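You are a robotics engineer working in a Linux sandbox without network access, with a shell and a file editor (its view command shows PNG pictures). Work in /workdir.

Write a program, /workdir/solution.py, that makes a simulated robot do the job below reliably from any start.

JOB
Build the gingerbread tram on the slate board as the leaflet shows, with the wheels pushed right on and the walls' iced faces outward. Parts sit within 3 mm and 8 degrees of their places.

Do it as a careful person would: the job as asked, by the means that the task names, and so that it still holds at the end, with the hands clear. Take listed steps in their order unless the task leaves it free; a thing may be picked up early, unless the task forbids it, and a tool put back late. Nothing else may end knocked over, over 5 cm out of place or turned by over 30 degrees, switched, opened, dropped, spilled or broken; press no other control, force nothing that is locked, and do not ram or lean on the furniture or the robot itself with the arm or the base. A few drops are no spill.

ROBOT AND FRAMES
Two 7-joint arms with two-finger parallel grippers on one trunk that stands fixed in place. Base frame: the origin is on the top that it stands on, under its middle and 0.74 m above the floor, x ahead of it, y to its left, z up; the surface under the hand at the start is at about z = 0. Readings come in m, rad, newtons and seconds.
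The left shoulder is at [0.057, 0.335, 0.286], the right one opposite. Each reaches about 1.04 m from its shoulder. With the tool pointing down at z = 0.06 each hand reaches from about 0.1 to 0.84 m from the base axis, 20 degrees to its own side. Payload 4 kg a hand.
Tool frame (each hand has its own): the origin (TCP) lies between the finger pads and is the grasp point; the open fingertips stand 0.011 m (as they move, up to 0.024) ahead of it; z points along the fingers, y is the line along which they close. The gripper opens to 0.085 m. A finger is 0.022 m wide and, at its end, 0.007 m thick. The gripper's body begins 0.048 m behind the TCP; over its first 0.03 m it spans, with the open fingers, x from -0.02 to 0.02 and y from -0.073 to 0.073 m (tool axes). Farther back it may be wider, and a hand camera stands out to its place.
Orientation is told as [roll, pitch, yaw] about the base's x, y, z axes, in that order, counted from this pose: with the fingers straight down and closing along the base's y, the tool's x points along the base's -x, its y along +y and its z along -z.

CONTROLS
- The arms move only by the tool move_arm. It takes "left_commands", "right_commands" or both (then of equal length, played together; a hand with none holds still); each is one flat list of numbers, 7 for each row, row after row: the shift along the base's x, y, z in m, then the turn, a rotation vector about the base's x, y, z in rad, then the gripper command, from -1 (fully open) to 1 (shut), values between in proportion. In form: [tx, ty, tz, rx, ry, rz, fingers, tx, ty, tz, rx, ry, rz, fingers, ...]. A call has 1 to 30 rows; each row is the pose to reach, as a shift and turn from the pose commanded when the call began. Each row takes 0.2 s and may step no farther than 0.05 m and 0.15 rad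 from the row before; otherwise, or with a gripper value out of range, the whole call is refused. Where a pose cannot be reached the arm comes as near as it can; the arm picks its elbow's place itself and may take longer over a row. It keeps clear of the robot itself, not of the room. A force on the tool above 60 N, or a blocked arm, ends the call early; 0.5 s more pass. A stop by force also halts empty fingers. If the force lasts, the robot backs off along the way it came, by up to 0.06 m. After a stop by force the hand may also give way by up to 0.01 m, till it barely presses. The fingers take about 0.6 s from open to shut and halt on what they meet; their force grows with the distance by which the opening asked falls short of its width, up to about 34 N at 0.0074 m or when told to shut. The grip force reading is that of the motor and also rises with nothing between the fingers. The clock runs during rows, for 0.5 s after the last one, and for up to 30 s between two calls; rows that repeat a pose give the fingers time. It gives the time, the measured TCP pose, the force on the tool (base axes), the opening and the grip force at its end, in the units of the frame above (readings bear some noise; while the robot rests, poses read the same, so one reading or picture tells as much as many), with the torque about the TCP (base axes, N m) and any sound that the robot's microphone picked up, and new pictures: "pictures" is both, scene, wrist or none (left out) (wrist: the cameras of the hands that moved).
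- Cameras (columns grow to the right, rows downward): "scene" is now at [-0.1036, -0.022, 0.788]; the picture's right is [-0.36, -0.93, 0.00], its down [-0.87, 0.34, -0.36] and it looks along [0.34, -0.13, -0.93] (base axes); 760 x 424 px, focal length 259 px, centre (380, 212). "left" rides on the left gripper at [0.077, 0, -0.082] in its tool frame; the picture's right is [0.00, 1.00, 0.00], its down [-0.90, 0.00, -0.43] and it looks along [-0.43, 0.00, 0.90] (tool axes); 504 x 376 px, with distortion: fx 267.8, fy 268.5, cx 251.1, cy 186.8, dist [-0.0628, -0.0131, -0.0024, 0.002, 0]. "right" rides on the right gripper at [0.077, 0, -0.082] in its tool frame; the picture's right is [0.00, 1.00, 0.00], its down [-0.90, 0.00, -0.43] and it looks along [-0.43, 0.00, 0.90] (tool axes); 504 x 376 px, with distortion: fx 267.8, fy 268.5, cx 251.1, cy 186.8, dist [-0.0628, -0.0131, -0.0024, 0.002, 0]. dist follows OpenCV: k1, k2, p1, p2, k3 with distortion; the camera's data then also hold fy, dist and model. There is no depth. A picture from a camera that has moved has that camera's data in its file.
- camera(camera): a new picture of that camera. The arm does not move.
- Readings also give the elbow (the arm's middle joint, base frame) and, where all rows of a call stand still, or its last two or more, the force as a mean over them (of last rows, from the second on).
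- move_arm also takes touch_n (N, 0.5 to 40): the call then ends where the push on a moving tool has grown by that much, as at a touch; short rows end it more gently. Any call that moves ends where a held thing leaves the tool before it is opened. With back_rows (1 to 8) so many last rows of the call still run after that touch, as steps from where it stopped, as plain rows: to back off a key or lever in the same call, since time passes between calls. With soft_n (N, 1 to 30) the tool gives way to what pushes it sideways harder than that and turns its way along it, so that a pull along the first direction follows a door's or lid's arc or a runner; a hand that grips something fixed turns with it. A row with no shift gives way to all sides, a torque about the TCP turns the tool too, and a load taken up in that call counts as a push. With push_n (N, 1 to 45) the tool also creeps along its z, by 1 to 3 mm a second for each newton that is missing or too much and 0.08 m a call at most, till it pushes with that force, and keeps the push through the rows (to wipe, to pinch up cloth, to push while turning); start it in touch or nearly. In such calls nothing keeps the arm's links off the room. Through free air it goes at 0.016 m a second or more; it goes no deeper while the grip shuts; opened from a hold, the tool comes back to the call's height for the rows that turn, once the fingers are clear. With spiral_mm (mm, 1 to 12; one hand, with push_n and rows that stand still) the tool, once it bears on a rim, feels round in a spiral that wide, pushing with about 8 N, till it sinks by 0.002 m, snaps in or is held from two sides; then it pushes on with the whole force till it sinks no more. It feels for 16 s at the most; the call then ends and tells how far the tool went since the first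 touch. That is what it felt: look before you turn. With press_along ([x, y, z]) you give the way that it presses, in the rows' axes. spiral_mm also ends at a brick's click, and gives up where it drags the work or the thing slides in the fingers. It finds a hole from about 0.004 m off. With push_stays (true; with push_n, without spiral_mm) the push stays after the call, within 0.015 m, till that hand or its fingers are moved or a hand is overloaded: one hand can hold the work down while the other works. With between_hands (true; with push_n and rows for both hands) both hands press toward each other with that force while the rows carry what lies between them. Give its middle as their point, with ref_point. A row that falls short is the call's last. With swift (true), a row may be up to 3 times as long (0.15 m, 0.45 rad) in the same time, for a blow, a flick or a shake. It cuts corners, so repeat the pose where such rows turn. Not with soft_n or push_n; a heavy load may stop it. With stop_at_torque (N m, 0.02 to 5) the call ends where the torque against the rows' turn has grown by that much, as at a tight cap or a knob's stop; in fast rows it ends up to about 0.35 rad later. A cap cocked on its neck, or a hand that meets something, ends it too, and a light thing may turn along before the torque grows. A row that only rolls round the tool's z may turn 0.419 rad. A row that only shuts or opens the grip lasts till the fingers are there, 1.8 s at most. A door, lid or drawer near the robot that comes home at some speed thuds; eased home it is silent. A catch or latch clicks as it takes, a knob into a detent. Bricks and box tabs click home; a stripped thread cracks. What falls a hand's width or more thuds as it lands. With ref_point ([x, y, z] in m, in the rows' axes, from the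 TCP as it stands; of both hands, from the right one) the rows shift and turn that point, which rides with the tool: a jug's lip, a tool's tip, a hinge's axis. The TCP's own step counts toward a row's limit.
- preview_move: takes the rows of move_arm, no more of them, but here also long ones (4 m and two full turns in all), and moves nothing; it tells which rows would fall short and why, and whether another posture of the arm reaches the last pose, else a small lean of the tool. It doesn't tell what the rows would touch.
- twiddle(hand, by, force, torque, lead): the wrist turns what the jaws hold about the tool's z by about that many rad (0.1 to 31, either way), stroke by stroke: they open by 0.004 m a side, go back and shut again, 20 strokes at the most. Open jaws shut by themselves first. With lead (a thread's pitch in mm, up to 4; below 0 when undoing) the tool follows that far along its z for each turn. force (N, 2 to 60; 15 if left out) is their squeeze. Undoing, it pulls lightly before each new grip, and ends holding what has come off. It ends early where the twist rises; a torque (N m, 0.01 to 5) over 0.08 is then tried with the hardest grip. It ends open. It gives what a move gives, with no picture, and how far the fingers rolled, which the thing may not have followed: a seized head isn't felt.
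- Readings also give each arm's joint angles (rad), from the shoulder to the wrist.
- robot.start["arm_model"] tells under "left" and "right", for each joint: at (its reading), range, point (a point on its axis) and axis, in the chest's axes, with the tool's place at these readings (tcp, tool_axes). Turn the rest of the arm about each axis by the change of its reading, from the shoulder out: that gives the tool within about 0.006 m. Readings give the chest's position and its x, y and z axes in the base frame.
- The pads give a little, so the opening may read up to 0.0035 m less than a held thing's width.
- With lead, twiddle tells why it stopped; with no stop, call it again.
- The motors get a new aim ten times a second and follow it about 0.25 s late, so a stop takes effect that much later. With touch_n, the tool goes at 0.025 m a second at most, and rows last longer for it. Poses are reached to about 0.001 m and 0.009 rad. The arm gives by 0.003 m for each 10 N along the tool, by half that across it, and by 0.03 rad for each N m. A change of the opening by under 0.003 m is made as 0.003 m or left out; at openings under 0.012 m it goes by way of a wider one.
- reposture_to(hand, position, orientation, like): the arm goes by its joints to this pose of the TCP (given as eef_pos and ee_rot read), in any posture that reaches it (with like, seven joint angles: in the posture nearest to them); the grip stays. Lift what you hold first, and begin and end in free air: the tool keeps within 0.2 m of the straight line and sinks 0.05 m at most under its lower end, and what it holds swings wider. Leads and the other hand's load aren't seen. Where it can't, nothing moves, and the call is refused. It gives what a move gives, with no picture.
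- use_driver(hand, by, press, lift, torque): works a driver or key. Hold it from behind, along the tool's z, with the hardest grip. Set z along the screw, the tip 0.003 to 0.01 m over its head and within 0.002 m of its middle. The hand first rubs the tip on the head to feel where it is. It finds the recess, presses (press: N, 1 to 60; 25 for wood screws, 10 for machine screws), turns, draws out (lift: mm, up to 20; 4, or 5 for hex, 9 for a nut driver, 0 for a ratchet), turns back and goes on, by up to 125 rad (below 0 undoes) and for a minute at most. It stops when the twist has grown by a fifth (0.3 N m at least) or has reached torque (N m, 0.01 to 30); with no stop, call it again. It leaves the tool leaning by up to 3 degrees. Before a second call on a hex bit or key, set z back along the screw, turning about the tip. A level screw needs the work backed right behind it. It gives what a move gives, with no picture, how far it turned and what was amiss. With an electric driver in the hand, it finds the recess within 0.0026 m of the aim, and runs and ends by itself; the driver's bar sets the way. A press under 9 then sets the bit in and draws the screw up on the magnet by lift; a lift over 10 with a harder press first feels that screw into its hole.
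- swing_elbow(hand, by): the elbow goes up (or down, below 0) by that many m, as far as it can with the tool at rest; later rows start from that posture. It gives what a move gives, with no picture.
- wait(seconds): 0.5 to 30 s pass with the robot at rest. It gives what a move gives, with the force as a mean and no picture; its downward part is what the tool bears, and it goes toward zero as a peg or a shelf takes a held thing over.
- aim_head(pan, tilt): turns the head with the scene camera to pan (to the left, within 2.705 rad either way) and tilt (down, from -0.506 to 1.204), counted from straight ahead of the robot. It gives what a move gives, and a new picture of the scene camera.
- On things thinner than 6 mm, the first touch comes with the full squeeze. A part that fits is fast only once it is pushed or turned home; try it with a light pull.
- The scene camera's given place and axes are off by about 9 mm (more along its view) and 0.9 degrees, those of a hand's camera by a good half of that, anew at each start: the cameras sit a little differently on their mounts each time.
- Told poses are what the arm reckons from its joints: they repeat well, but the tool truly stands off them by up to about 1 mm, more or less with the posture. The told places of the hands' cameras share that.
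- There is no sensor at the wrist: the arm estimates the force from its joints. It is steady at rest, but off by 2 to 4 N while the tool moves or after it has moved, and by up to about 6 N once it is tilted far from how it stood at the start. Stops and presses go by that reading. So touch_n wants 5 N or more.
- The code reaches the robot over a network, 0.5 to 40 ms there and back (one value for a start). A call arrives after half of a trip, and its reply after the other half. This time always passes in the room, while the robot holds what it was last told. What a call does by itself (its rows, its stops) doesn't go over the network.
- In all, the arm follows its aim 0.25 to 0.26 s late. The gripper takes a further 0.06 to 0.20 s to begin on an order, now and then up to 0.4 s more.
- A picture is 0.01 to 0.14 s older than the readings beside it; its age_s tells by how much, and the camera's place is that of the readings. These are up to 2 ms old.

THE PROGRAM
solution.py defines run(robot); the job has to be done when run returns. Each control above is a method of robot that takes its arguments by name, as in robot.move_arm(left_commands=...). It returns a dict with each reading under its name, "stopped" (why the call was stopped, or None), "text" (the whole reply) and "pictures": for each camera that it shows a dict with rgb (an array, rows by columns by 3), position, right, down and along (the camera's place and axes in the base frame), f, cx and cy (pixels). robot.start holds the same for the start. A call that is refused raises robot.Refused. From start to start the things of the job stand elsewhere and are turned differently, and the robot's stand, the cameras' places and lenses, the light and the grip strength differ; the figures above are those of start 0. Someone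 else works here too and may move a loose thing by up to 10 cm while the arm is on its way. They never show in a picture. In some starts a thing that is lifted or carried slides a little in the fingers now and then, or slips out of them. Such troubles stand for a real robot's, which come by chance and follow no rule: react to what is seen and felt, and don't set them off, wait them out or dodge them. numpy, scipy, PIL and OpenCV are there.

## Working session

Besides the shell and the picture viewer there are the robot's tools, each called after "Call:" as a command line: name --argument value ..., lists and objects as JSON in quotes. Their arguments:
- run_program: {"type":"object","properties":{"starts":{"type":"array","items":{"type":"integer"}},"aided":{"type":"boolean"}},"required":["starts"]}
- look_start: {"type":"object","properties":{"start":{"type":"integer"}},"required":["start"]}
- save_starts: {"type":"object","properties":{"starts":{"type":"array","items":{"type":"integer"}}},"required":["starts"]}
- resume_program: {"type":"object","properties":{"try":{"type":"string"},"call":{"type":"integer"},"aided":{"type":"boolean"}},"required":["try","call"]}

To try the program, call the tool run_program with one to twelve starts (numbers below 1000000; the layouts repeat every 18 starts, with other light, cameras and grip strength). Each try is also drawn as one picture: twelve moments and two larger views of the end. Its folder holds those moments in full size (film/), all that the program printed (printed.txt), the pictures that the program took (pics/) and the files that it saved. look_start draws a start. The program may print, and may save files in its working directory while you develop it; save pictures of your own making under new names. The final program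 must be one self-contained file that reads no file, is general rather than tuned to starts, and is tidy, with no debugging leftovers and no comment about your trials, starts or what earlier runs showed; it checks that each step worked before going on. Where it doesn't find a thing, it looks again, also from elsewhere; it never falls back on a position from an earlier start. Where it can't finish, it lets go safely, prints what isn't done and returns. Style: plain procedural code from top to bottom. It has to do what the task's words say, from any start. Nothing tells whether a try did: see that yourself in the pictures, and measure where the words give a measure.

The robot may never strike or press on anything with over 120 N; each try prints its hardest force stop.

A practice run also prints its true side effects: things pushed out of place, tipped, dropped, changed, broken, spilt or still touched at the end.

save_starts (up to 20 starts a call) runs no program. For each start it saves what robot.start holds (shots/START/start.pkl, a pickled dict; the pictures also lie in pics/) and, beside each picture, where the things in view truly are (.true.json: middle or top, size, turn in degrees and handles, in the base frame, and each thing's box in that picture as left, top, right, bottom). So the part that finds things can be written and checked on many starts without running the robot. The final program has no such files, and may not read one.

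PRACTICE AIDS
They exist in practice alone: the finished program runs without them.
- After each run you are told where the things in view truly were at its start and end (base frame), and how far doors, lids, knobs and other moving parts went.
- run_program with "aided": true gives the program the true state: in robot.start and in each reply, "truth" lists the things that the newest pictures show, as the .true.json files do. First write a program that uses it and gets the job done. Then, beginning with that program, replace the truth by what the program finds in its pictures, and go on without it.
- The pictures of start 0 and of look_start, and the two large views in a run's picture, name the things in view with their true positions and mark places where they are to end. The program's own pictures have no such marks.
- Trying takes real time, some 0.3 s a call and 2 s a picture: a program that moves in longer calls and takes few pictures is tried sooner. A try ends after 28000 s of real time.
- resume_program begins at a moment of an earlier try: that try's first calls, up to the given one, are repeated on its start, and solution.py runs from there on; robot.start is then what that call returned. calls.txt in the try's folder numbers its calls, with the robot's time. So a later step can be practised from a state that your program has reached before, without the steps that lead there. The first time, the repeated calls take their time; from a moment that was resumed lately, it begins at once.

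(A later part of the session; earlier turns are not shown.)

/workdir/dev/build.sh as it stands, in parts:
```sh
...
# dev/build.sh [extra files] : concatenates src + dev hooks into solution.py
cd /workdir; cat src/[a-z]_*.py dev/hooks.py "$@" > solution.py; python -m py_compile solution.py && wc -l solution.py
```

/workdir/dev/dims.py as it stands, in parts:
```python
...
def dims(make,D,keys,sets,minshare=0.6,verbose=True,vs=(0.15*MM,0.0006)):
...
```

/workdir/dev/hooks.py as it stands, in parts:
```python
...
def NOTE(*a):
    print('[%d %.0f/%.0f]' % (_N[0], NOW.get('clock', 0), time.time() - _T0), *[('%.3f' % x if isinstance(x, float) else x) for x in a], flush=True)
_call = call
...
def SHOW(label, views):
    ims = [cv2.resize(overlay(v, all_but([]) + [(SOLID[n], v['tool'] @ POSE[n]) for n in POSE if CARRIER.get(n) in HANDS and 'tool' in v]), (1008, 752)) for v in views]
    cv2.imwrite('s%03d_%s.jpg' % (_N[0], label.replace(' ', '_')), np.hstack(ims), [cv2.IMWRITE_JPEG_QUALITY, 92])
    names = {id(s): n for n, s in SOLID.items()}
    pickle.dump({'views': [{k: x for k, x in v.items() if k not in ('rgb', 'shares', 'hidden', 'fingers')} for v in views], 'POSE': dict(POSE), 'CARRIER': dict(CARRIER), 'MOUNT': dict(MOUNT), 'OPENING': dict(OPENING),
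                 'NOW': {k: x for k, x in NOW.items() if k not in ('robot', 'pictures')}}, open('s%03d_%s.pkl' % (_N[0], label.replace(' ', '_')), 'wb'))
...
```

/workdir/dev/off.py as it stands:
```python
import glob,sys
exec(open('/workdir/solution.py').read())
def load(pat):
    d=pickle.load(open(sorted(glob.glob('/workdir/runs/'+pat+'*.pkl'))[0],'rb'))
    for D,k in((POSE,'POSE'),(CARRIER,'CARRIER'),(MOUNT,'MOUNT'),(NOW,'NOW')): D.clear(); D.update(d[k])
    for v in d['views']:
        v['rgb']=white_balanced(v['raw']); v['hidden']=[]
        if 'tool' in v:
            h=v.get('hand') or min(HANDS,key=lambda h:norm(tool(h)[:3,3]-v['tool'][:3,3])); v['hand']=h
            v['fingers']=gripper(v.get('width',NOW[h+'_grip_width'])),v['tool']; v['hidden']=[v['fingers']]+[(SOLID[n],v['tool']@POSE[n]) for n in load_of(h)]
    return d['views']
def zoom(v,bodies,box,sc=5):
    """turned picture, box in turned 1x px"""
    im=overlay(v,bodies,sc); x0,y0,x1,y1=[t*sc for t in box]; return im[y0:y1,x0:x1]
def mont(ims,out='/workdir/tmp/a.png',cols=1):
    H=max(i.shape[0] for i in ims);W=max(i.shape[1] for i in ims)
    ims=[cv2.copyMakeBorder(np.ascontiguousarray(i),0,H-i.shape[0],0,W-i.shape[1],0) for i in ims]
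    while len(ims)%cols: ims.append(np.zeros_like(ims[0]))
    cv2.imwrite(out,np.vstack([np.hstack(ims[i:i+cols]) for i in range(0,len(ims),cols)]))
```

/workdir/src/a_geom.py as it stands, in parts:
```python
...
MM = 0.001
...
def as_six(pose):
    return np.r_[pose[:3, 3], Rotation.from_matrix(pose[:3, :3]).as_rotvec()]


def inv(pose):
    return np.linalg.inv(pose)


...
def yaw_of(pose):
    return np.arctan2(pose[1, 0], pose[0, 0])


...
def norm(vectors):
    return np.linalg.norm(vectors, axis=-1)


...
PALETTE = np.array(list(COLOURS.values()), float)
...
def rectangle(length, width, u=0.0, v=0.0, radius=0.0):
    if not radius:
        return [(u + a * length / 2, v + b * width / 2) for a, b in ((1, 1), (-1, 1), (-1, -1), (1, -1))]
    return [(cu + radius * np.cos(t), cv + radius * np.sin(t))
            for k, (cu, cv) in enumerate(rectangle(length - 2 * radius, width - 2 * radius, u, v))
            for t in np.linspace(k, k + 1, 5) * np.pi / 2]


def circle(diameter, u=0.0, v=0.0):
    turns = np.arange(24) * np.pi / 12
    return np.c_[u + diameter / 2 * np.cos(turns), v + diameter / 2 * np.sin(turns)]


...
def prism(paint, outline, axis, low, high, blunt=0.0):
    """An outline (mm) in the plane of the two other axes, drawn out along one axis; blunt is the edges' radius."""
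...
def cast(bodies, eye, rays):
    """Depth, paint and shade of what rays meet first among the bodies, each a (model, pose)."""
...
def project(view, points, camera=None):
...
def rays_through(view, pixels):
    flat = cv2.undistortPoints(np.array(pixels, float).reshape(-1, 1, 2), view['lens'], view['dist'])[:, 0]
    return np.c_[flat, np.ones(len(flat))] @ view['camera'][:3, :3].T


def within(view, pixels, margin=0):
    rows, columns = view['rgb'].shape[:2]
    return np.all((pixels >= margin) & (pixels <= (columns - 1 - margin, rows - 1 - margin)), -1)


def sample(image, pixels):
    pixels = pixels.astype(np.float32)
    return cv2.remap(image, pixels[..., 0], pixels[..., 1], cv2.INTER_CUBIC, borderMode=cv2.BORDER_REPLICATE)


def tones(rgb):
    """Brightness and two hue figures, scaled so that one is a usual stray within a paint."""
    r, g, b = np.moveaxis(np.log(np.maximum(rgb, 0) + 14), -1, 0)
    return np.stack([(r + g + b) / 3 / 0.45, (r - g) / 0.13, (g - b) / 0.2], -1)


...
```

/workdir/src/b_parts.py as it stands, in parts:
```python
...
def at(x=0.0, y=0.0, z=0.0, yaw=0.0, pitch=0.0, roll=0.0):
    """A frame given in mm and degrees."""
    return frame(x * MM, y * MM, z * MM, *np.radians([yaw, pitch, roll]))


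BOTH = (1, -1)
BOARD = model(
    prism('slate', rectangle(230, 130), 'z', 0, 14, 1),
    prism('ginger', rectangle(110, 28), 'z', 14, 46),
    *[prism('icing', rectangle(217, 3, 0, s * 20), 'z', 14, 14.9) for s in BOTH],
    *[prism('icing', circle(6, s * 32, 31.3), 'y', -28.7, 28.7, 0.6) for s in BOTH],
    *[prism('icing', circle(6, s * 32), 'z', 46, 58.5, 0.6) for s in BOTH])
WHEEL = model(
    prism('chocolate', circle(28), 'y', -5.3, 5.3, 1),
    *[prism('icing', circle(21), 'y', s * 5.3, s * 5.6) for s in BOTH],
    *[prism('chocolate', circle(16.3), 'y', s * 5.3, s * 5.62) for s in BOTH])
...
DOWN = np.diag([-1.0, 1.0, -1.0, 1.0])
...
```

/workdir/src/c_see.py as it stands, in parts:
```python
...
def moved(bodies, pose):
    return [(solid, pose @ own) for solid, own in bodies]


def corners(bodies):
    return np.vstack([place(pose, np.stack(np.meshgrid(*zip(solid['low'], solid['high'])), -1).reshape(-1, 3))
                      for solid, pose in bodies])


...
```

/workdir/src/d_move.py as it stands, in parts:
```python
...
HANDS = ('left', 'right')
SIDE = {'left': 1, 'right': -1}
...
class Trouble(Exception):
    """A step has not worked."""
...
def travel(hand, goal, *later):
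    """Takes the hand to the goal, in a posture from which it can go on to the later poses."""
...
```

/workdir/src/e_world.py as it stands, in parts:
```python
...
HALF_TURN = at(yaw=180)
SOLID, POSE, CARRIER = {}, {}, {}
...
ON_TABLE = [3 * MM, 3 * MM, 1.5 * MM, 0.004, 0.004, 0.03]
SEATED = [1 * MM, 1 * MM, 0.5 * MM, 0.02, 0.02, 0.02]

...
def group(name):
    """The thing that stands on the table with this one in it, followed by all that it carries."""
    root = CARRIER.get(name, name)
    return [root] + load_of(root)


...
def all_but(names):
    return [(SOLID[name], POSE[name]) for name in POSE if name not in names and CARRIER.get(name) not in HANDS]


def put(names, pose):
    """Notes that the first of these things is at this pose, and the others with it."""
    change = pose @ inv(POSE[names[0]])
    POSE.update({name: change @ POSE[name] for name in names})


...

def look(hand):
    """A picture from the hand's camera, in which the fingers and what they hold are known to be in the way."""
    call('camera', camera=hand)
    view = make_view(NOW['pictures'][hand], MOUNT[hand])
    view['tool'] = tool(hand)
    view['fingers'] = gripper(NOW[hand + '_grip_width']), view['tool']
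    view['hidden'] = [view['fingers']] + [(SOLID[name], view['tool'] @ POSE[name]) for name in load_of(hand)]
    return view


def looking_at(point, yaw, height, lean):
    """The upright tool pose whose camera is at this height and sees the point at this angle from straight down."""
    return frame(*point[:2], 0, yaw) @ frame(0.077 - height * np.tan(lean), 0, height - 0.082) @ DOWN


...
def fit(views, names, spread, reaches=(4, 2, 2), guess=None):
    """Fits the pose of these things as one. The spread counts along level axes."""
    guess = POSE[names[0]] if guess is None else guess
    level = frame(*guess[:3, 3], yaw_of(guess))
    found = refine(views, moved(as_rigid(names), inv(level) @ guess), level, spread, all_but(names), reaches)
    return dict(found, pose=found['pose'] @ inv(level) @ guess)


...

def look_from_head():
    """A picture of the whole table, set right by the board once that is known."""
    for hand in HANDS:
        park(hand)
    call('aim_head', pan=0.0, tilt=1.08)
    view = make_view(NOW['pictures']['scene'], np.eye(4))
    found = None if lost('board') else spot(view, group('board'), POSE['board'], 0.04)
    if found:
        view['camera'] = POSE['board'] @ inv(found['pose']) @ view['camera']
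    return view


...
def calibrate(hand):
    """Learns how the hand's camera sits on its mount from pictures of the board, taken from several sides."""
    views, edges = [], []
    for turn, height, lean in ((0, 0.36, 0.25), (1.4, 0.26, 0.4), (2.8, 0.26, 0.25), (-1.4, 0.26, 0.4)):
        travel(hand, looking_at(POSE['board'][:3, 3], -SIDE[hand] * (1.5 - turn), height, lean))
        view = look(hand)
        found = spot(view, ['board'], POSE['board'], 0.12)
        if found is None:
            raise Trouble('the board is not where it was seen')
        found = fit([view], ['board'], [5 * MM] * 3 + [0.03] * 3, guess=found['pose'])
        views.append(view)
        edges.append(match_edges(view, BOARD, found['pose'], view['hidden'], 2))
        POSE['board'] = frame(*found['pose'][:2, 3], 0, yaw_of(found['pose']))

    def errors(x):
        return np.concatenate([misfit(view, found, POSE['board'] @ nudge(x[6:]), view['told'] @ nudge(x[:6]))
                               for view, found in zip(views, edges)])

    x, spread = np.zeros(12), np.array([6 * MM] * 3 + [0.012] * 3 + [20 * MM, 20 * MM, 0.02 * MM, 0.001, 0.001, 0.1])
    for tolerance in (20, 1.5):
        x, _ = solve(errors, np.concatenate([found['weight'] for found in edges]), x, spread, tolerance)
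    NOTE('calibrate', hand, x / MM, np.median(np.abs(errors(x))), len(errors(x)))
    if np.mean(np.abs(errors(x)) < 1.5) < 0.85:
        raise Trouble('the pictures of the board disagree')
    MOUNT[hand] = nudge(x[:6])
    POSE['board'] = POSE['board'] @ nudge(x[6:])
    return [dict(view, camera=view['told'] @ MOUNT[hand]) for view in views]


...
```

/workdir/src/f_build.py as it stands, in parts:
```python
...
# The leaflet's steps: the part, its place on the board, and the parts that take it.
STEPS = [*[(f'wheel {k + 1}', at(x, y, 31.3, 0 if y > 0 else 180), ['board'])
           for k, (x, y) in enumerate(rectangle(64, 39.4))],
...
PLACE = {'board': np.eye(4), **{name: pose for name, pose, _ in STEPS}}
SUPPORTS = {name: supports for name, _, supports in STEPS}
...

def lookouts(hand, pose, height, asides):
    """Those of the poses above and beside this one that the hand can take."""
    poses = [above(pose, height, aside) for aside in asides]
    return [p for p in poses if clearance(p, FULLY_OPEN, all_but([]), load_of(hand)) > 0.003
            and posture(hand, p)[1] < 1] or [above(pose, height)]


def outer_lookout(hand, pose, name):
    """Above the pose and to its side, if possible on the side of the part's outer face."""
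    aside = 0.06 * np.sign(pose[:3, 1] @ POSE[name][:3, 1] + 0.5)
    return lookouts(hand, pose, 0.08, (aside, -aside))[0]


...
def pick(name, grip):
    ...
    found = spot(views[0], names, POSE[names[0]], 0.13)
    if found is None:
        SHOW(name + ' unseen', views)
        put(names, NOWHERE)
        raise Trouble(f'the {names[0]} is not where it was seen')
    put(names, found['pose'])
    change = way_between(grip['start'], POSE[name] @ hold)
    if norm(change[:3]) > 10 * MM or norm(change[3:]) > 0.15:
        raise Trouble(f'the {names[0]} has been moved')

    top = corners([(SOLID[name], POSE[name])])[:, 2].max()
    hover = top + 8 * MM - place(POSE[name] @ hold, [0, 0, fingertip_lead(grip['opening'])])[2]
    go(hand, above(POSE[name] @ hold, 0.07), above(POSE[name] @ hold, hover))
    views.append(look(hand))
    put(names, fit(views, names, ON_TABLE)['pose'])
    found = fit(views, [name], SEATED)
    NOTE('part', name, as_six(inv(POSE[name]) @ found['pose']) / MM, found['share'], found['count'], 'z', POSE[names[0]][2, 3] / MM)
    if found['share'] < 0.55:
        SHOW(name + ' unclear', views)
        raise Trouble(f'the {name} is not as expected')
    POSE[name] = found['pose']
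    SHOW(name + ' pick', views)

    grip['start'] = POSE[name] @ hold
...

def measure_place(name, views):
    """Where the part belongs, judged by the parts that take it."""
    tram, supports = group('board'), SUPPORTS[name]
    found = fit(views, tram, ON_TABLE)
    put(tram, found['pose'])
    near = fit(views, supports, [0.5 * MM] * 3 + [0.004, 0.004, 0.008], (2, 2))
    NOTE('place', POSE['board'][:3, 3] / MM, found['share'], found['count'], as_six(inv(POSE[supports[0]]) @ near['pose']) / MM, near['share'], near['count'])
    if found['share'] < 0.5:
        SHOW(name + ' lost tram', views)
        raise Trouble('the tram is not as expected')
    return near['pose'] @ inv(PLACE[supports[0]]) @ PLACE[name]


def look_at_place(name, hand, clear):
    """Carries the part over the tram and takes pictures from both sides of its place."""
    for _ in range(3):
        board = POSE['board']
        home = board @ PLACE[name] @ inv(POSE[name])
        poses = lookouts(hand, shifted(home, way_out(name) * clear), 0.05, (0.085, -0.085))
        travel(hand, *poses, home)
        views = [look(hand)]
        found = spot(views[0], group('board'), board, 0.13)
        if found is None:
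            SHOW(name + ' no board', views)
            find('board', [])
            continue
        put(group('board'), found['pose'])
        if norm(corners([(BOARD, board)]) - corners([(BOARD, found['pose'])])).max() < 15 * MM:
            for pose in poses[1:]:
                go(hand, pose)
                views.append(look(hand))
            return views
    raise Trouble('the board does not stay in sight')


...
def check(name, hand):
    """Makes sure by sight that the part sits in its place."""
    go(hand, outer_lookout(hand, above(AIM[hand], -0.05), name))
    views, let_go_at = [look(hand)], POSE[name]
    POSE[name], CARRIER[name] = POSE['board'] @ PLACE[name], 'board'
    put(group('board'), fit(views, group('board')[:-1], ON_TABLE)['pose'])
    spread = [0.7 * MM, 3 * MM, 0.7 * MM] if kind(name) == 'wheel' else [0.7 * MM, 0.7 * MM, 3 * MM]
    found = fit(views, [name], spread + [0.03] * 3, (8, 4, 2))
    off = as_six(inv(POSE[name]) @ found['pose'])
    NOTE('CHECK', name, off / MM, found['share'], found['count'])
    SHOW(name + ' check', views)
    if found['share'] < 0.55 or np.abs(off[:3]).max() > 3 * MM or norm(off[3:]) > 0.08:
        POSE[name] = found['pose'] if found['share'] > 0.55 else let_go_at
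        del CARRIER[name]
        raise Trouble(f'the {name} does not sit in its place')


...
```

```bash
cd /workdir; cat > tmp/p1.py <<'E'
exec(open('/workdir/dev/off.py').read())
for pat in sys.argv[1:]:
    V=load(pat); print(pat)
    for v in V:
        f=fit([v],group('board'),[3*MM]*3+[0.02]*3,(4,2,2))
        g=fit([v],group('board'),ON_TABLE,(4,2,2))
        print('  tool',v['tool'][:3,3]/MM,'%.0f'%np.degrees(yaw_of(v['tool']@DOWN)),'| board',f['pose'][:3,3]/MM,Rotation.from_matrix(f['pose'][:3,:3]).as_euler('xyz')/MM,'%.2f %d'%(f['share'],f['count']),'|',g['pose'][:3,3]/MM,'%.2f'%g['share'])
E
python tmp/p1.py 020_start15/s049 020_start15/s069 020_start15/s099 020_start15/s129 2>&1 | grep -v "^$" | cut -c1-170; cat runs/020_start15/pics/07*_right.json | head -30
```

```text
020_start15/s049
Traceback (most recent call last):
  File "/workdir/tmp/p1.py", line 7, in <module>
    print('  tool',v['tool'][:3,3]/MM,'%.0f'%np.degrees(yaw_of(v['tool']@DOWN)),'| board',f['pose'][:3,3]/MM,Rotation.from_matrix(f['pose'][:3,:3]).as_euler('xyz')/MM,'%.
                   ~^^^^^^^^
KeyError: 'tool'
{"position": [0.1792, 0.2682, 0.1462], "right": [0.4999, 0.8661, 0.0055], "down": [0.7806, -0.4534, 0.4302], "along": [0.375, -0.2108, -0.9027], "f": 267.8, "cx": 251.1, "cy": 186.8, "fy": 268.5, "dist": [-0.0628, -0.0131, -0.0024, 0.002, 0], "model": "radial", "age_s": 0.027}
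```

```bash
cd /workdir; sed -i "s/    for v in V:/    for v in [v for v in V if 'tool' in v]:/" tmp/p1.py; python tmp/p1.py 020_start15/s049 020_start15/s069 020_start15/s099 020_start15/s129 2>&1 | grep -v "^$" | cut -c1-170
```

```text
020_start15/s049
  tool [363.3 -27.3 277.6] -86 | board [362.79 -38.    -0.5 ] [  -7.99    0.29 1652.01] 0.98 514 | [362.76 -37.98  -0.42] 0.98
  tool [329.4 -36.9 177.8] -6 | board [362.91 -38.12   0.03] [  -5.99   -3.18 1651.75] 0.99 988 | [362.87 -38.12   0.06] 0.99
  tool [368.9 -26.6 177.6] 75 | board [362.78 -38.29   0.07] [  -2.62   -4.24 1651.22] 0.99 1009 | [362.78 -38.3    0.07] 0.99
  tool [394.4 -26.9 177.7] -166 | board [362.59 -38.2   -0.47] [  -0.83    1.96 1652.04] 0.99 981 | [362.63 -38.2   -0.41] 0.99
  tool [361.4 -52.9 277.7] 86 | board [364.84 -37.25   0.41] [  -5.63   -0.97 1644.91] 0.99 533 | [364.81 -37.24   0.37] 0.99
  tool [336.6 -40.3 177.7] 6 | board [364.63 -37.33   0.05] [  -1.79   -5.5  1645.26] 0.99 1000 | [364.66 -37.33   0.02] 0.99
  tool [369.1 -51.6 177.9] -74 | board [364.75 -37.1   -0.22] [  -6.74   -4.24 1644.85] 0.98 838 | [364.72 -37.1   -0.2 ] 0.98
  tool [392.9 -47.7 177.5] 166 | board [364.7  -37.39  -0.01] [  -5.34   -0.87 1644.75] 0.99 946 | [364.67 -37.4   -0.03] 0.99
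  tool [259.4 145.6 297.8] 90 | board [363.01 -37.53  -1.84] [  -0.18   -6.83 1651.56] 1.00 253 | [362.98 -37.58  -1.32] 0.99
020_start15/s069
  tool [309.1  75.3  98.7] 4 | board [363.66 -38.    -0.16] [   1.47   -6.7  1644.37] 0.84 572 | [363.73 -38.    -0.16] 0.87
  tool [321.7 -93.7  98.7] 4 | board [365.15 -37.83   0.69] [  -1.71   -7.33 1646.18] 0.96 686 | [365.15 -37.81   0.72] 0.96
  tool [315.2  -9.5  49.2] 5 | board [364.75 -38.08   0.63] [  -3.75   -6.13 1645.32] 0.70 354 | [364.73 -38.09   0.6 ] 0.70
020_start15/s099
  tool [313.5  11.2  99.4] 4 | board [365.04 -37.39   0.05] [  -1.92   -3.44 1641.01] 0.86 608 | [365.   -37.46   0.17] 0.88
  tool [ 326.3 -158.6   97.6] 4 | board [365.94 -37.06   1.08] [  -1.53   -6.12 1643.64] 0.88 581 | [365.96 -37.04   1.03] 0.87
  tool [319.4 -74.   48.9] 5 | board [365.77 -37.48   1.03] [  -3.27   -7.29 1642.46] 0.70 357 | [365.76 -37.48   0.99] 0.70
020_start15/s129
  tool [ 420.6 -151.4   98.2] -176 | board [366.32 -37.15   0.63] [  -9.91    2.48 1644.07] 0.96 644 | [366.26 -37.1    0.59] 0.95
  tool [407.5  19.   99.3] -176 | board [365.09 -37.7    0.36] [  -6.11   -0.16 1644.55] 0.97 734 | [365.1  -37.68   0.33] 0.97
  tool [412.3 -66.   49.9] -176 | board [365.33 -37.44   0.62] [  -1.28    0.82 1644.45] 0.91 499 | [365.44 -37.39   0.52] 0.92
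```

```bash
cd /workdir; cat > tmp/f1.py <<'E'
exec(open('/workdir/dev/dims.py').read())
S=[]
V=load('020_start15/s049'); W=[v for v in V if 'tool' in v]
for h in HANDS: S.append(dict(f=h,V=[v for v in W if v['hand']==h][:4],pose=POSE['board'],others=all_but(['board']),held=False))
for pat in ('s069','s099','s129','s079','s109','s137'):
    V=load('020_start15/'+pat)
    for v in V: S.append(dict(f=pat,V=[v],pose=POSE['board'],others=all_but(['board']),held=False))
D=dict(D_board); D.update(b=1,ab=.6,pz=58.5,az=31.3,ay=28.7,rl=217,rz=14.9)
keys=['L','W','z0','z1','b','cl','cw','cb','rl','rw','ry','rz','ad','az','ay','pd','pz','ax','px']
dims(mk_board,D,keys,S,0.5,True,vs=(0.4*MM,0.001))
E
python tmp/f1.py
```

```text
14 sets; median 0.143 L=230.98(0.30) W=130.56(0.18) z0=-0.11(0.13) z1=14.78(0.10) b=3.27(0.12) cl=110.24(0.19) cw=28.33(0.13) cb=0.89(0.23) rl=217.31(0.31) rw=3.48(0.02) ry=20.07(0.03) rz=14.96(0.09) ad=5.89(0.05) az=31.51(0.11) ay=28.76(0.07) pd=6.18(0.06) pz=58.53(0.11) ax=32.18(0.05) px=32.19(0.05)
    left False [-0.81  2.02 -0.3  -1.24  0.61  6.84] z -0.31
    right False [ 0.05 -0.02  0.   -1.63 -0.82  0.02] z 0.00
    s069 False [-0.34  1.19 -0.91 -0.52  0.31  0.07] z -0.25
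    s069 False [ 0.21 -0.02  0.2  -0.27  2.13  0.06] z 0.88
    s069 False [-0.26  0.56  0.06 -0.37 -0.88  1.1 ] z 0.73
    s099 False [-0.08  1.1  -0.68 -0.35  2.44 -1.52] z 0.19
    s099 False [ 0.49  0.11  0.39 -0.84  2.03 -0.98] z 1.27
    s099 False [ 0.06  0.55  0.4  -3.15  3.41 -2.46] z 1.28
    s129 False [ 0.23 -1.1   0.24  0.46  2.3  -0.11] z 0.77
    s129 False [-0.39  0.08  0.04  3.05 -3.06 -1.18] z 0.56
    s129 False [-0.04 -0.3   0.34  9.34  1.26  0.79] z 0.87
    s079 False [-0.14 -0.02 -0.07 -0.11  0.05  0.34] z -0.06
    s109 False [-0.06  0.02  0.07 -0.54  0.47 -0.1 ] z 0.37
    s137 False [ 0.16 -0.04  0.13 -0.36  0.65  0.61] z 0.33
```

```bash
cd /workdir; cat > tmp/z1.py <<'E'
exec(open('/workdir/dev/off.py').read())
V=load('020_start15/s069'); v=V[2]
f=fit([v],['board'],[3*MM]*3+[0.02]*3,(4,2,2))
B=[(BOARD,f['pose'])]+v['hidden'][1:]
mont([zoom(v,B,(0,100,504,376),3)])
E
python tmp/z1.py
```

```text
(no output)
```

View /workdir/tmp/a.png

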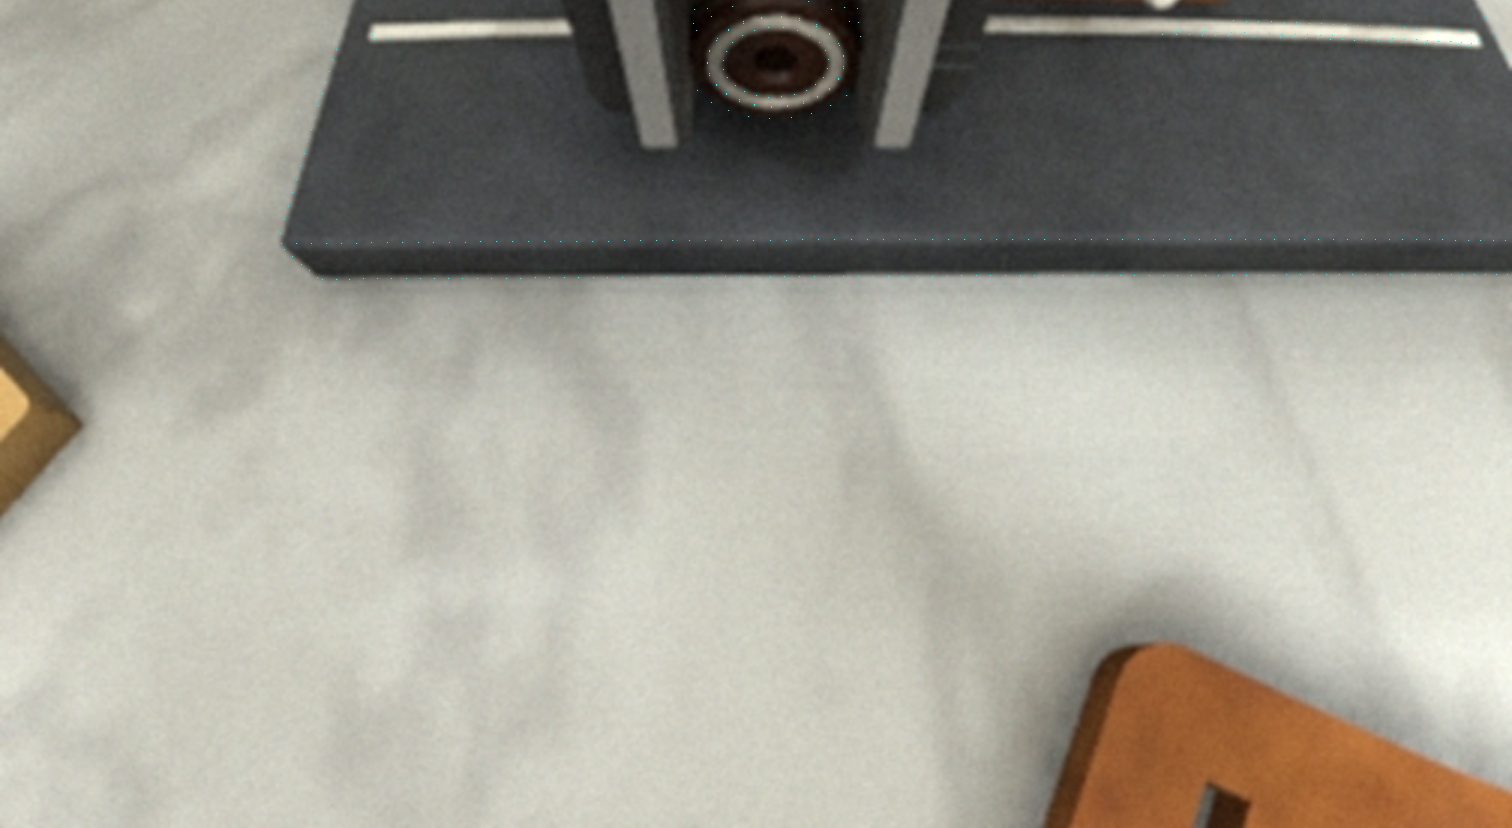

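```bash
cd /workdir; python - <<'E'
p='src/b_parts.py'; s=open(p).read()
s=s.replace("""    prism('slate', rectangle(230, 130), 'z', 0, 14, 1),
    prism('ginger', rectangle(110, 28), 'z', 14, 46),
    *[prism('icing', rectangle(217, 3, 0, s * 20), 'z', 14, 14.9) for s in BOTH],
    *[prism('icing', circle(6, s * 32, 31.3), 'y', -28.7, 28.7, 0.6) for s in BOTH],""","""    prism('slate', rectangle(230.2, 130.1), 'z', 0, 14.7, 3),
    prism('ginger', rectangle(110, 28.2), 'z', 13, 46, 0.8),
    *[prism('icing', rectangle(216.6, 3.4, 0, s * 20), 'z', 14.7, 15) for s in BOTH],
    *[prism('icing', circle(6, s * 32, 31.4), 'y', -28.7, 28.7, 0.6) for s in BOTH],""")
open(p,'w').write(s)

p='src/c_see.py'; s=open(p).read()
s+='''

def favour(views, bodies, instead, others):
    """The share of the telling pixels whose colour speaks for the bodies rather than for what may be there instead."""
    votes = []
    for view in views:
        outline = project(view, corners(bodies))
        pixels = np.stack(np.meshgrid(*np.linspace(outline.min(0), outline.max(0), 50).T), -1).reshape(-1, 2)
        pixels = pixels[within(view, pixels)]
        if len(pixels):
            rays, seen = rays_through(view, pixels), tones(sample(view['rgb'], pixels[None])[0])
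            drawings = [cast([*some, *others, *view['hidden']], view['camera'][:3, 3], rays) for some in (bodies, instead)]
            first, second = (tones(PALETTE[paint] * shade[:, None]) for _, paint, shade in drawings)
            votes += list((norm(seen - first) < norm(seen - second))[norm(first - second) > 1.5])
    return np.mean(votes) if len(votes) > 20 else 0.5
'''
open(p,'w').write(s)

p='src/f_build.py'; s=open(p).read()
a=s.index("def lookouts"); b=s.index("def outer_lookout")
lk=s[a:b]; s=s[:a]+s[b:]
a=s.index("def measure_place"); b=s.index("def look_at_place")
s=s[:a]+'''def measure_place(name, views):
    """Where the part belongs, judged by the parts that take it and as the last picture has it."""
    tram, supports = group('board'), SUPPORTS[name]
    put(tram, fit(views, tram, ON_TABLE)['pose'])
    found = fit(views[-1:], tram, SLIGHTLY)
    if found['share'] < 0.4:
        SHOW(name + ' lost tram', views)
        raise Trouble('the tram is not as expected')
    put(tram, found['pose'])
    alike = [set_right(view, fit([view], tram, SLIGHTLY, (2, 2))['pose']) for view in views[:-1]] + views[-1:]
    near = fit(alike, supports, [0.5 * MM] * 3 + [0.004, 0.004, 0.008], (2, 2))
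    NOTE('place', POSE['board'][:3, 3] / MM, found['share'], found['count'], as_six(inv(POSE[supports[0]]) @ near['pose']) / MM, near['share'], near['count'])
    return near['pose'] @ inv(PLACE[supports[0]]) @ PLACE[name]


'''+s[b:]
s=s.replace('''    NOTE('CHECK', name, off / MM, found['share'], found['count'])
    SHOW(name + ' check', views)
    if found['share'] < 0.55 or np.abs(off[:3]).max() > 3 * MM or norm(off[3:]) > 0.08:
        POSE[name] = found['pose'] if found['share'] > 0.55 else let_go_at
''','''    there = favour(views, [(SOLID[name], found['pose'])], [], all_but([name])) > 0.7 and found['share'] > 0.3
    NOTE('CHECK', name, off / MM, found['share'], found['count'], favour(views, [(SOLID[name], found['pose'])], [], all_but([name])))
    SHOW(name + ' check', views)
    if not there or np.abs(off[:3]).max() > 3 * MM or norm(off[3:]) > 0.08:
        POSE[name] = found['pose'] if there else let_go_at
''')
s=s.replace('''        raise Trouble(f'the {names[0]} has been moved')
''','''        raise Trouble(f'the {names[0]} has been moved')
    turned = POSE[name] @ HALF_TURN
    if 'wall' in name:
        NOTE('facing', favour(views, [(SOLID[name], turned)], [(SOLID[name], POSE[name])], all_but([name])))
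    if 'wall' in name and favour(views, [(SOLID[name], turned)], [(SOLID[name], POSE[name])], all_but([name])) > 0.5:
        POSE[name] = turned
        raise Trouble(f'the {name} has its iced face the other way')
''')
s=s.replace("at(x, y, 31.3, 0 if","at(x, y, 31.4, 0 if")
open(p,'w').write(s)

p='src/e_world.py'; s=open(p).read()
s=s.replace("def look(hand):",lk+"def look(hand):")
s=s.replace("SEATED = [","SLIGHTLY = [0.6 * MM] * 3 + [0.003, 0.003, 0.004]\nSEATED = [")
s=s.replace('''def look_from_head():''','''def set_right(view, board_as_seen):
    """The view with its camera moved so that it shows the board where the board is known to be."""
    change = POSE['board'] @ inv(board_as_seen)
    return dict(view, camera=change @ view['camera'], hidden=moved(view['hidden'], change))


def look_from_head():''')
s=s.replace('''    if found:
        view['camera'] = POSE['board'] @ inv(found['pose']) @ view['camera']
    return view
''','''    return set_right(view, found['pose']) if found else view
''')
s=s.replace('''    for turn, height, lean in ((0, 0.36, 0.25), (1.4, 0.26, 0.4), (2.8, 0.26, 0.25), (-1.4, 0.26, 0.4)):
        travel(hand, looking_at(POSE['board'][:3, 3], -SIDE[hand] * (1.5 - turn), height, lean))
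''','''    for yaw, height, lean, aside in ((-1.5, 0.36, 0.25, 0), (-0.1, 0.26, 0.4, 0.1), (1.3, 0.26, 0.25, 0), (-2.9, 0.26, 0.4, -0.1)):
        centred = looking_at(POSE['board'][:3, 3], SIDE[hand] * yaw, height, lean)
        travel(hand, lookouts(hand, centred, 0, (SIDE[hand] * aside, -SIDE[hand] * aside))[0])
''')
open(p,'w').write(s)

p='dev/hooks.py'; s=open(p).read()
s=s.replace("for x in a], flush=True)","for x in a], flush=True, file=open('log.txt', 'a'))")
open(p,'w').write(s)
E
dev/build.sh; cat > tmp/p2.py <<'E'
exec(open('/workdir/dev/off.py').read())
for pat,n in (('s079','wheel 1'),('s109','wheel 2'),('s137','wheel 3'),('s137','wheel 4')):
    V=load('020_start15/'+pat); P=POSE['board']@PLACE[n]
    print(n,['%.2f'%favour(V,[(WHEEL,P@at(y=y))],[],all_but([n])) for y in(0,2,4,8)])
V=load('020_start15/s049')
for n in ('end wall 1','side wall 1'):
    print(n,['%.2f'%favour([v],[(SOLID[n],POSE[n])],[(SOLID[n],POSE[n]@HALF_TURN)],all_but([n])) for v in V])
E
python tmp/p2.py
```

```text
1236 solution.py
wheel 1 ['0.71', '0.52', '0.36', '0.21']
wheel 2 ['0.74', '0.51', '0.36', '0.21']
wheel 3 ['0.77', '0.57', '0.44', '0.27']
wheel 4 ['0.23', '0.18', '0.12', '0.04']
end wall 1 ['0.85', '0.50', '0.50', '0.69', '0.50', '0.89', '0.50', '0.50', '0.50', '0.66']
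side wall 1 ['0.93', '0.95', '0.97', '0.50', '0.50', '0.50', '0.96', '0.95', '0.74', '0.50']
```

Call:
run_program --starts '[15]'

```text
start 15: the program ran to its end; ended at 1123 s after 510 calls; force stops 0; side effects: none; picture: runs/021_start15/film.png
truly, at the start (base frame, m): slate board middle [0.362, -0.038, 0.03], turned -85.0 degrees; chocolate wheel middle [0.25, 0.225, 0.02], turned -120.0 degrees; chocolate wheel middle [0.293, 0.2, 0.02], turned -120.0 degrees; chocolate wheel middle [0.215, 0.164, 0.02], turned -120.0 degrees; chocolate wheel middle [0.259, 0.14, 0.02], turned -120.0 degrees; gingerbread floor middle [0.184, -0.136, 0.012], turned -112.0 degrees; gingerbread end wall middle [0.401, 0.283, 0.053], turned -64.0 degrees; gingerbread end wall middle [0.455, 0.176, 0.053], turned -64.0 degrees; gingerbread side wall middle [0.444, -0.32, 0.036], turned -105.0 degrees; gingerbread side wall middle [0.495, -0.333, 0.036], turned -105.0 degrees; gingerbread roof middle [0.325, -0.331, 0.01], turned -100.0 degrees; marzipan sign middle [0.174, 0.004, 0.009], turned 34.0 degrees; marzipan sign middle [0.471, -0.089, 0.009], turned 51.0 degrees; chocolate pantograph middle [0.307, 0.343, 0.033], turned -58.0 degrees; biscuit holder middle [0.428, 0.229, 0.011], turned -64.0 degrees; leaflet middle [0.681, 0.042, 0.133], turned -85.0 degrees
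truly, at the end (base frame, m): slate board middle [0.363, -0.038, 0.03], turned -85.0 degrees; chocolate wheel middle [0.34, -0.008, 0.03], turned 95.0 degrees; chocolate wheel middle [0.346, -0.072, 0.03], turned 95.0 degrees; gingerbread floor middle [0.363, -0.038, 0.058], turned 94.0 degrees; gingerbread end wall middle [0.357, 0.032, 0.087], turned -176.0 degrees; gingerbread end wall middle [0.368, -0.107, 0.087], turned 4.0 degrees; gingerbread side wall middle [0.339, -0.039, 0.086], turned -86.0 degrees; gingerbread side wall middle [0.385, -0.035, 0.086], turned 94.0 degrees; gingerbread roof middle [0.362, -0.037, 0.126], turned -86.0 degrees; marzipan sign middle [0.357, 0.033, 0.131], turned -175.0 degrees; marzipan sign middle [0.368, -0.107, 0.131], turned 4.0 degrees; chocolate pantograph middle [0.364, -0.058, 0.154], turned 94.0 degrees; toothpick cup middle [0.26, 0.845, 0.031], turned -90.0 degrees; biscuit holder middle [0.307, 0.343, 0.01], turned -58.0 degrees
Trying again: a pose was not reached
Trying again: a pose was not reached
Trying again: a pose was not reached
Trying again: the pantograph is not where it was seen
Trying again: no way to take hold of the pantograph
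Trying again: no way to take hold of the pantograph
Trying again: no way to take hold of the pantograph
Trying again: no way to take hold of the pantograph
Stopping: the pantograph could not be set in
Not done: pantograph
```

```bash
cd /workdir; grep -v "guess\|spot" runs/021_start15/log.txt | sed 's/  */ /g' | cut -c1-135 | awk 'NR<=2 || NR>38'
```

```text
[24 86/36] calibrate left [-4.29 -5.72 3.16 -3.81 11. 6.1 1.71 -2.6 0. -2.97 -2.27 -0.88] 0.118 3069
[43 132/55] calibrate right [ 2.61 -2.61 1.34 -3.59 5.46 -3.16 -3.62 1.01 0. -2.8 -2.03 4.81] 0.157 3236
[139 348/225] grip wheel 4 ('left', 0, 0, True, False) 0.284
[147 363/233] part wheel 4 [ 0.01 -0.13 -0.03 -14.58 5.77 3.18] 0.912 125 z 0.544
[150 367/235] width 26.300 9.900 [-1.0, 1.1, 0.0]
[158 379/244] place [362.72 -38.58 0.23] 0.942 637 [ 0. -0.01 0.02 -0.16 0.26 0.04] 0.982 1403
[158 379/244] held wheel 4 [-0.22 0.58 0.19 -0.08 -6.97 1.05] 0.910 212
[160 381/246] held wheel 4 [-0.37 0.23 -0.24 -0.03 -5.45 1. ] 0.887 306
[160 381/247] place [362.78 -38.62 0.48] 0.924 524 [0. 0. 0. 0.03 0. 0.05] 0.965 1924
[161 383/249] lined 1 [ 0.1 -0.08 -0.01] [ 2.24 -4. 1.89]
[162 386/250] pushed [ 0.17 -9.06 -0.5 ] [1.2, 0.3, 0.6]
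[163 386/251] shoved -0.176 0.869
[164 389/253] pushed [-0.2 0.2 0.02] [5.7, 0.1, -0.9]
[168 394/256] CHECK wheel 4 [ 0.03 0.1 -0.06 0.08 0.33 6.95] 0.500 16 0.777
[168 394/257] grip floor ('left', 0, 0, True, False) 0.249
[175 410/264] part floor [-0. 0.01 0.01 0.89 -0.08 0.03] 0.959 1216 z 0.397
[178 414/266] width 39.200 10.300 [0.6, -0.9, 1.0]
[186 432/279] place [362.48 -38.29 0.08] 0.942 601 [ 0. -0. 0. -0.09 0.06 0.04] 0.979 1174
[186 432/279] held floor [-0.82 0.73 1.5 -1.41 -7.11 6.77] 0.768 685
[188 435/281] held floor [-0.87 0.72 1.46 -1.34 -6.22 5.96] 0.789 1059
[188 435/281] place [362.4 -38.45 0.04] 0.907 583 [ 0.01 0. 0.01 -0.24 0.13 0.02] 0.974 1712
[192 440/284] lined 4 [ 0.12 -0.15 -0.09] [2.43 2.77 0.52]
[193 443/286] pushed [-0.13 0.42 9.79] [-0.5, 0.2, 1.8]
[194 449/290] spiral [ 0.1 0.89 -3.01] it sank and bears again, or is held from two sides; the commanded pose
[198 453/292] CHECK floor [-0.18 -0.02 0.66 5.38 1.62 0.11] 0.876 465 0.975
[198 453/293] grip end wall 1 ('left', 0, 0, False, False) 0.363
[203 468/298] facing 0.048
[205 469/299] part end wall 1 [ 0.09 -0.14 -0.25 0.77 -1.52 1.47] 0.860 655 z 0.094
[208 474/301] width 72.800 9.400 [-0.8, 0.2, 3.2]
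[216 496/315] place [362.71 -38.41 0.7 ] 0.957 595 [ 0.11 -0. 0.27 -0.19 -0.16 -1.55] 0.935 460
[216 496/316] held end wall 1 [-1.3 0.43 0.84 0.93 10.49 1.36] 0.873 963
[218 498/318] held end wall 1 [-1.43 0.28 1.05 0.33 10.96 1.26] 0.880 1465
[218 498/319] place [362.69 -38.36 -0.05] 0.947 518 [ 0.15 -0.02 0.27 0.18 -1.06 -0.76] 0.905 582
[222 504/323] lined 4 [ 0.13 -0.06 0.03] [-0.13 -0.62 3.37]
[223 509/326] pushed [-0.2 -0.44 -1.43] [-0.6, -1.3, 2.5]
[227 513/328] CHECK end wall 1 [-0.04 -0. -1.17 3.37 5.43 -1.93] 0.939 229 0.915
[227 513/328] grip end wall 2 ('left', 0, 0, False, False) 0.184
[232 531/335] facing 0.086
[234 532/336] part end wall 2 [-0.1 -0.23 -0.14 -2.61 2.51 -0.22] 0.885 676 z 0.419
[237 537/337] width 72.800 8.900 [-2.2, 1.0, 1.3]
[245 550/347] place [362.95 -38.09 0.89] 0.947 631 [ 0.04 0.07 0.33 0.16 -1.02 -1.12] 0.937 431
[245 550/347] held end wall 2 [-1. 0.19 0.54 0.26 9.3 1.41] 0.881 958
[247 553/349] held end wall 2 [-1.2 0.3 0.65 -0.15 8.88 1.04] 0.882 1446
[247 553/350] place [362.58 -38.14 0.78] 0.946 523 [ 0.04 0.01 0.28 0.29 -0.6 -1.52] 0.953 570
[248 556/352] lined 1 [ 0.1 0.03 -0.36] [ 0.41 -1.33 -2.47]
[249 560/356] pushed [-0.28 0.06 -1.85] [-0.1, 0.4, 2.0]
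[253 564/358] CHECK end wall 2 [ 0.12 0.53 -0.77 1.32 -1.09 2.77] 0.961 249 0.910
[253 564/358] grip side wall 1 ('right', 0, 0, False, False) 0.245
[259 577/363] facing 0.052
[261 579/365] part side wall 1 [ 0.07 0.4 -0.21 9.11 1.55 2.84] 0.759 356 z 0.574
[264 584/367] width 5.900 8.900 [0.3, -0.3, 1.7]
[272 593/377] place [364.61 -37.65 0.38] 0.924 562 [ 0.11 -0.05 -0.14 -0.52 -0.31 -0.18] 0.894 329
[272 593/377] held side wall 1 [-0.22 -0.21 2.22 -0.28 3.31 -0.45] 0.824 155
[274 596/379] held side wall 1 [ 0.45 0.1 -1.23 1.33 6.08 -5.93] 0.810 183
[274 596/380] place [364.54 -37.45 0.02] 0.883 550 [-0.02 -0.08 -0.13 -0.91 -0.68 0.59] 0.850 441
[277 601/384] lined 3 [-0.19 0.15 -0.34] [3.55 1.86 1.57]
[278 607/390] pushed [ 0.57 -0.09 1.94] [0.5, -1.4, 2.1]
[282 611/393] CHECK side wall 1 [ 0.1 -0.04 -0.09 10.14 8.64 -6.89] 0.984 181 0.962
[282 611/393] grip side wall 2 ('right', 0, 0, False, False) 0.307
[287 618/396] facing 0.037
[289 619/397] part side wall 2 [ 0.9 0.19 -0.27 4.28 -10.21 0.65] 0.817 433 z -0.101
[292 624/400] width 5.600 26.500 [-0.1, 0.0, 0.9]
[300 639/417] place [364.84 -37.06 -0.77] 0.913 628 [ 0.07 -0.05 -0.13 -0.98 -0.81 -4.75] 0.908 268
[300 639/417] held side wall 2 [ -0.71 2.68 2.69 2.8 -17.83 -2.47] 0.688 139
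[302 642/420] held side wall 2 [ 0.01 2.55 2.47 -0.52 15.03 0.95] 0.672 164
[302 642/421] place [364.87 -37.48 -0.82] 0.896 569 [ 0.12 -0.03 -0.16 -0.64 -0.58 -4.45] 0.853 341
[304 646/425] lined 2 [0.19 0.17 0.46] [-1.94 -0.85 2.11]
[305 652/432] pushed [-0.17 -0.46 -2.1 ] [0.0, -2.0, 1.7]
[309 656/437] CHECK side wall 2 [ -0.01 -0.3 0.26 12.09 -3.64 -11.67] 0.989 175 0.933
[309 656/437] grip roof ('right', 0, 0, False, False) 0.173
[316 670/445] part roof [-0. 0. -0.04 2.61 -1.28 0.15] 0.979 1312 z -0.121
[319 675/448] width 29.700 12.200 [0.7, 0.0, 1.0]
[327 686/462] place [364.43 -37.64 -0.68] 0.812 463 [ 0.09 0.06 -0.09 0.38 0.12 -1.62] 0.845 643
[327 686/462] held roof [ 0.39 -0.77 0.57 0.16 -8.85 -1.02] 0.728 705
[329 689/466] held roof [ 0.48 -0.71 0.62 0.12 -7.27 -1.52] 0.746 1073
[329 689/468] place [364.52 -37.42 -0.34] 0.967 260 [ 0.09 0.13 -0.11 0.55 -0.12 -1.45] 0.842 647
[331 694/473] lined 2 [-0.02 0.11 0.18] [-3.96 -3.17 -0.11]
[332 699/481] pushed [ 0.63 -0.51 -0.27] [0.0, -1.1, 3.9]
[336 704/486] CHECK roof [ 0.29 -0.06 1.4 0.79 -3.79 0.48] 0.969 565 0.939
[336 704/487] grip sign 1 ('right', 0, 0, False, True) 0.291
[343 712/492] part sign 1 [ 0.08 -0.05 0.1 1.28 -5.23 -2.99] 0.893 176 z 0.248
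[346 716/495] width 33.300 10.700 [1.0, -1.1, -0.2]
[354 733/515] place [364.57 -37.06 0.01] 0.940 661 [ 0.01 0. 0.01 -1.37 0.65 -0.53] 0.971 701
[354 733/515] held sign 1 [-0.02 0. -0.22 -0.91 0.87 0.68] 0.669 95
[356 737/519] held sign 1 [-0.23 -0. -0.55 -0.26 0.24 -0. ] 0.667 132
[356 737/521] place [364.79 -37.56 -0.09] 0.828 473 [ 0. 0.02 0.03 -1.67 1.27 -1.26] 0.903 834
[359 743/526] lined 3 [ 0.2 -0.18 0.09] [-1.72 -1.88 -2.04]
[360 745/531] pushed [ 0.72 -0.22 9.81] [0.3, -1.5, 2.3]
[361 762/562] spiral [ 1.08 -2.06 8.51] None
[362 779/595] spiral [-1.5 -4.17 8.32] None
[363 780/598] TROUBLE sign 1 a pose was not reached
[371 800/618] grip sign 1 ('right', 0, 0, True, True) 0.229
[378 807/623] part sign 1 [-0.07 0.01 0.07 -3.16 6.16 -3.44] 0.883 173 z 0.917
[381 811/625] width 33.300 11.000 [0.2, -0.4, 2.1]
[389 829/646] place [364.73 -37.14 -0.05] 0.904 601 [-0.03 -0.09 0.02 0.79 0.24 2.03] 0.969 682
[389 829/646] held sign 1 [-0.56 -0.01 0.09 -2.97 -1.52 3.17] 0.732 104
[391 832/650] held sign 1 [-0.44 -0.01 0.32 -2.73 -1.07 2.94] 0.736 145
[391 832/653] place [364.79 -37.29 -0.3 ] 0.869 489 [-0.01 -0.08 0.05 0.88 0.01 2.17] 0.925 838
[392 836/656] lined 1 [ 0.02 0.06 -0.17] [-2.87 0.62 3.48]
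[393 839/661] pushed [0.87 0.18 9.77] [0.5, -0.8, 1.2]
[394 841/666] spiral [ 1.23 0.02 -0.33] : it sank and bears again, or is held from two sides; the commanded pos
[398 845/670] CHECK sign 1 [ 0.09 -0.28 -1.05 -5.81 -3.33 16.59] 0.790 49 0.847
[398 845/671] grip sign 2 ('right', 0, 0, False, False) 0.129
[405 858/678] part sign 2 [ 0.13 -0.04 0.09 1.96 -9.31 -4.88] 0.864 171 z 0.384
[408 861/681] width 33.600 10.900 [0.2, 1.0, 2.0]
[416 876/699] place [364.84 -36.42 0.54] 0.865 975 [ 0.05 -0.02 -0.06 -1.35 -0.76 -0.71] 0.978 1473
[416 876/699] held sign 2 [-0.19 0. -0.74 -0.43 3.49 0.16] 0.816 120
[418 880/702] held sign 2 [-0.49 0. -0.76 -0.38 3.36 0.13] 0.808 164
[418 880/704] place [364.69 -36.87 0.54] 0.963 708 [ 0.06 -0.02 -0.04 -0.58 -0.7 -1.05] 0.975 2032
[420 884/709] lined 2 [-0.02 0.08 0.38] [0.67 0.66 2.45]
[421 887/713] pushed [ 0.36 -0.84 9.52] [0.1, -0.5, 2.3]
[422 904/747] spiral [-0.21 2.31 8.81] None
[423 920/781] spiral [0.14 4.39 8.3 ] None
[424 922/784] TROUBLE sign 2 a pose was not reached
[432 939/800] grip sign 2 ('right', 0, 0, False, True) 0.237
[439 946/805] part sign 2 [ 0.09 -0.03 0.09 3. -7.34 -4.15] 0.848 167 z 0.838
[442 950/807] width 33.600 10.900 [-0.4, -0.9, 0.9]
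[450 961/821] place [365.35 -37.66 0.37] 0.931 700 [ -0.01 -0.39 0.1 3.49 -1.31 -11.05] 0.985 700
[450 961/821] held sign 2 [-0.51 -0.01 -0.53 -2.01 -5.01 2.73] 0.719 105
[452 964/825] held sign 2 [-0.59 -0. -0.88 -1.54 -4.82 2.12] 0.670 136
[452 964/828] place [364.89 -37.24 0.24] 0.780 435 [ 0.03 -0.46 0.09 3.49 -1.11 -12.27] 0.938 856
[456 972/834] lined 4 [ 0.08 0.11 -0.18] [ 4.43 0.02 -3.71]
[457 976/841] pushed [ 0.62 -0.47 1.77] [-0.4, -0.3, 2.2]
[461 980/846] CHECK sign 2 [-0.39 -0.25 1.3 1.47 -6.1 -6.24] 0.721 62 0.813
[461 980/847] grip pantograph ('left', 0, 0, False, True) 0.625
[469 999/857] part pantograph [-0.07 0.27 -0.25 6.74 9.72 3.61] 0.938 165 z 0.346
[472 1003/860] width 5.900 8.100 [0.0, -0.4, 2.8]
[480 1021/882] place [361.83 -38.01 0.36] 0.909 1125 [ 0.08 0.03 0.03 -1.84 -0.75 -3.05] 0.993 1209
[480 1021/882] held pantograph [ -0.44 0.38 1.24 -2.44 -23.48 -1.95] 1.000 47
[482 1025/886] held pantograph [ -0.48 0.26 1.15 -3.05 -24.88 -2.63] 1.000 56
[482 1025/888] place [361.84 -38.06 0.6 ] 0.886 830 [ 0.09 0.07 0.03 -1.12 -0.96 -3.52] 0.995 1718
[485 1032/895] lined 3 [-0.19 -0.16 -0.01] [-2.61 3.04 -2.58]
[486 1034/899] pushed [-0.27 -0.02 11.21] [1.0, 0.4, 2.7]
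[487 1051/941] spiral [-2.11 -0.91 4.9 ] None
[490 1056/947] TROUBLE pantograph a pose was not reached
[493 1059/950] grip pantograph ('left', 0, 0, False, False) 0.177
[497 1071/957] TROUBLE pantograph the pantograph is not where it was seen
[509 1112/984] TROUBLE pantograph no way to take hold of the pantograph
[509 1112/984] TROUBLE pantograph no way to take hold of the pantograph
[509 1112/984] TROUBLE pantograph no way to take hold of the pantograph
[509 1112/985] TROUBLE pantograph no way to take hold of the pantograph
```

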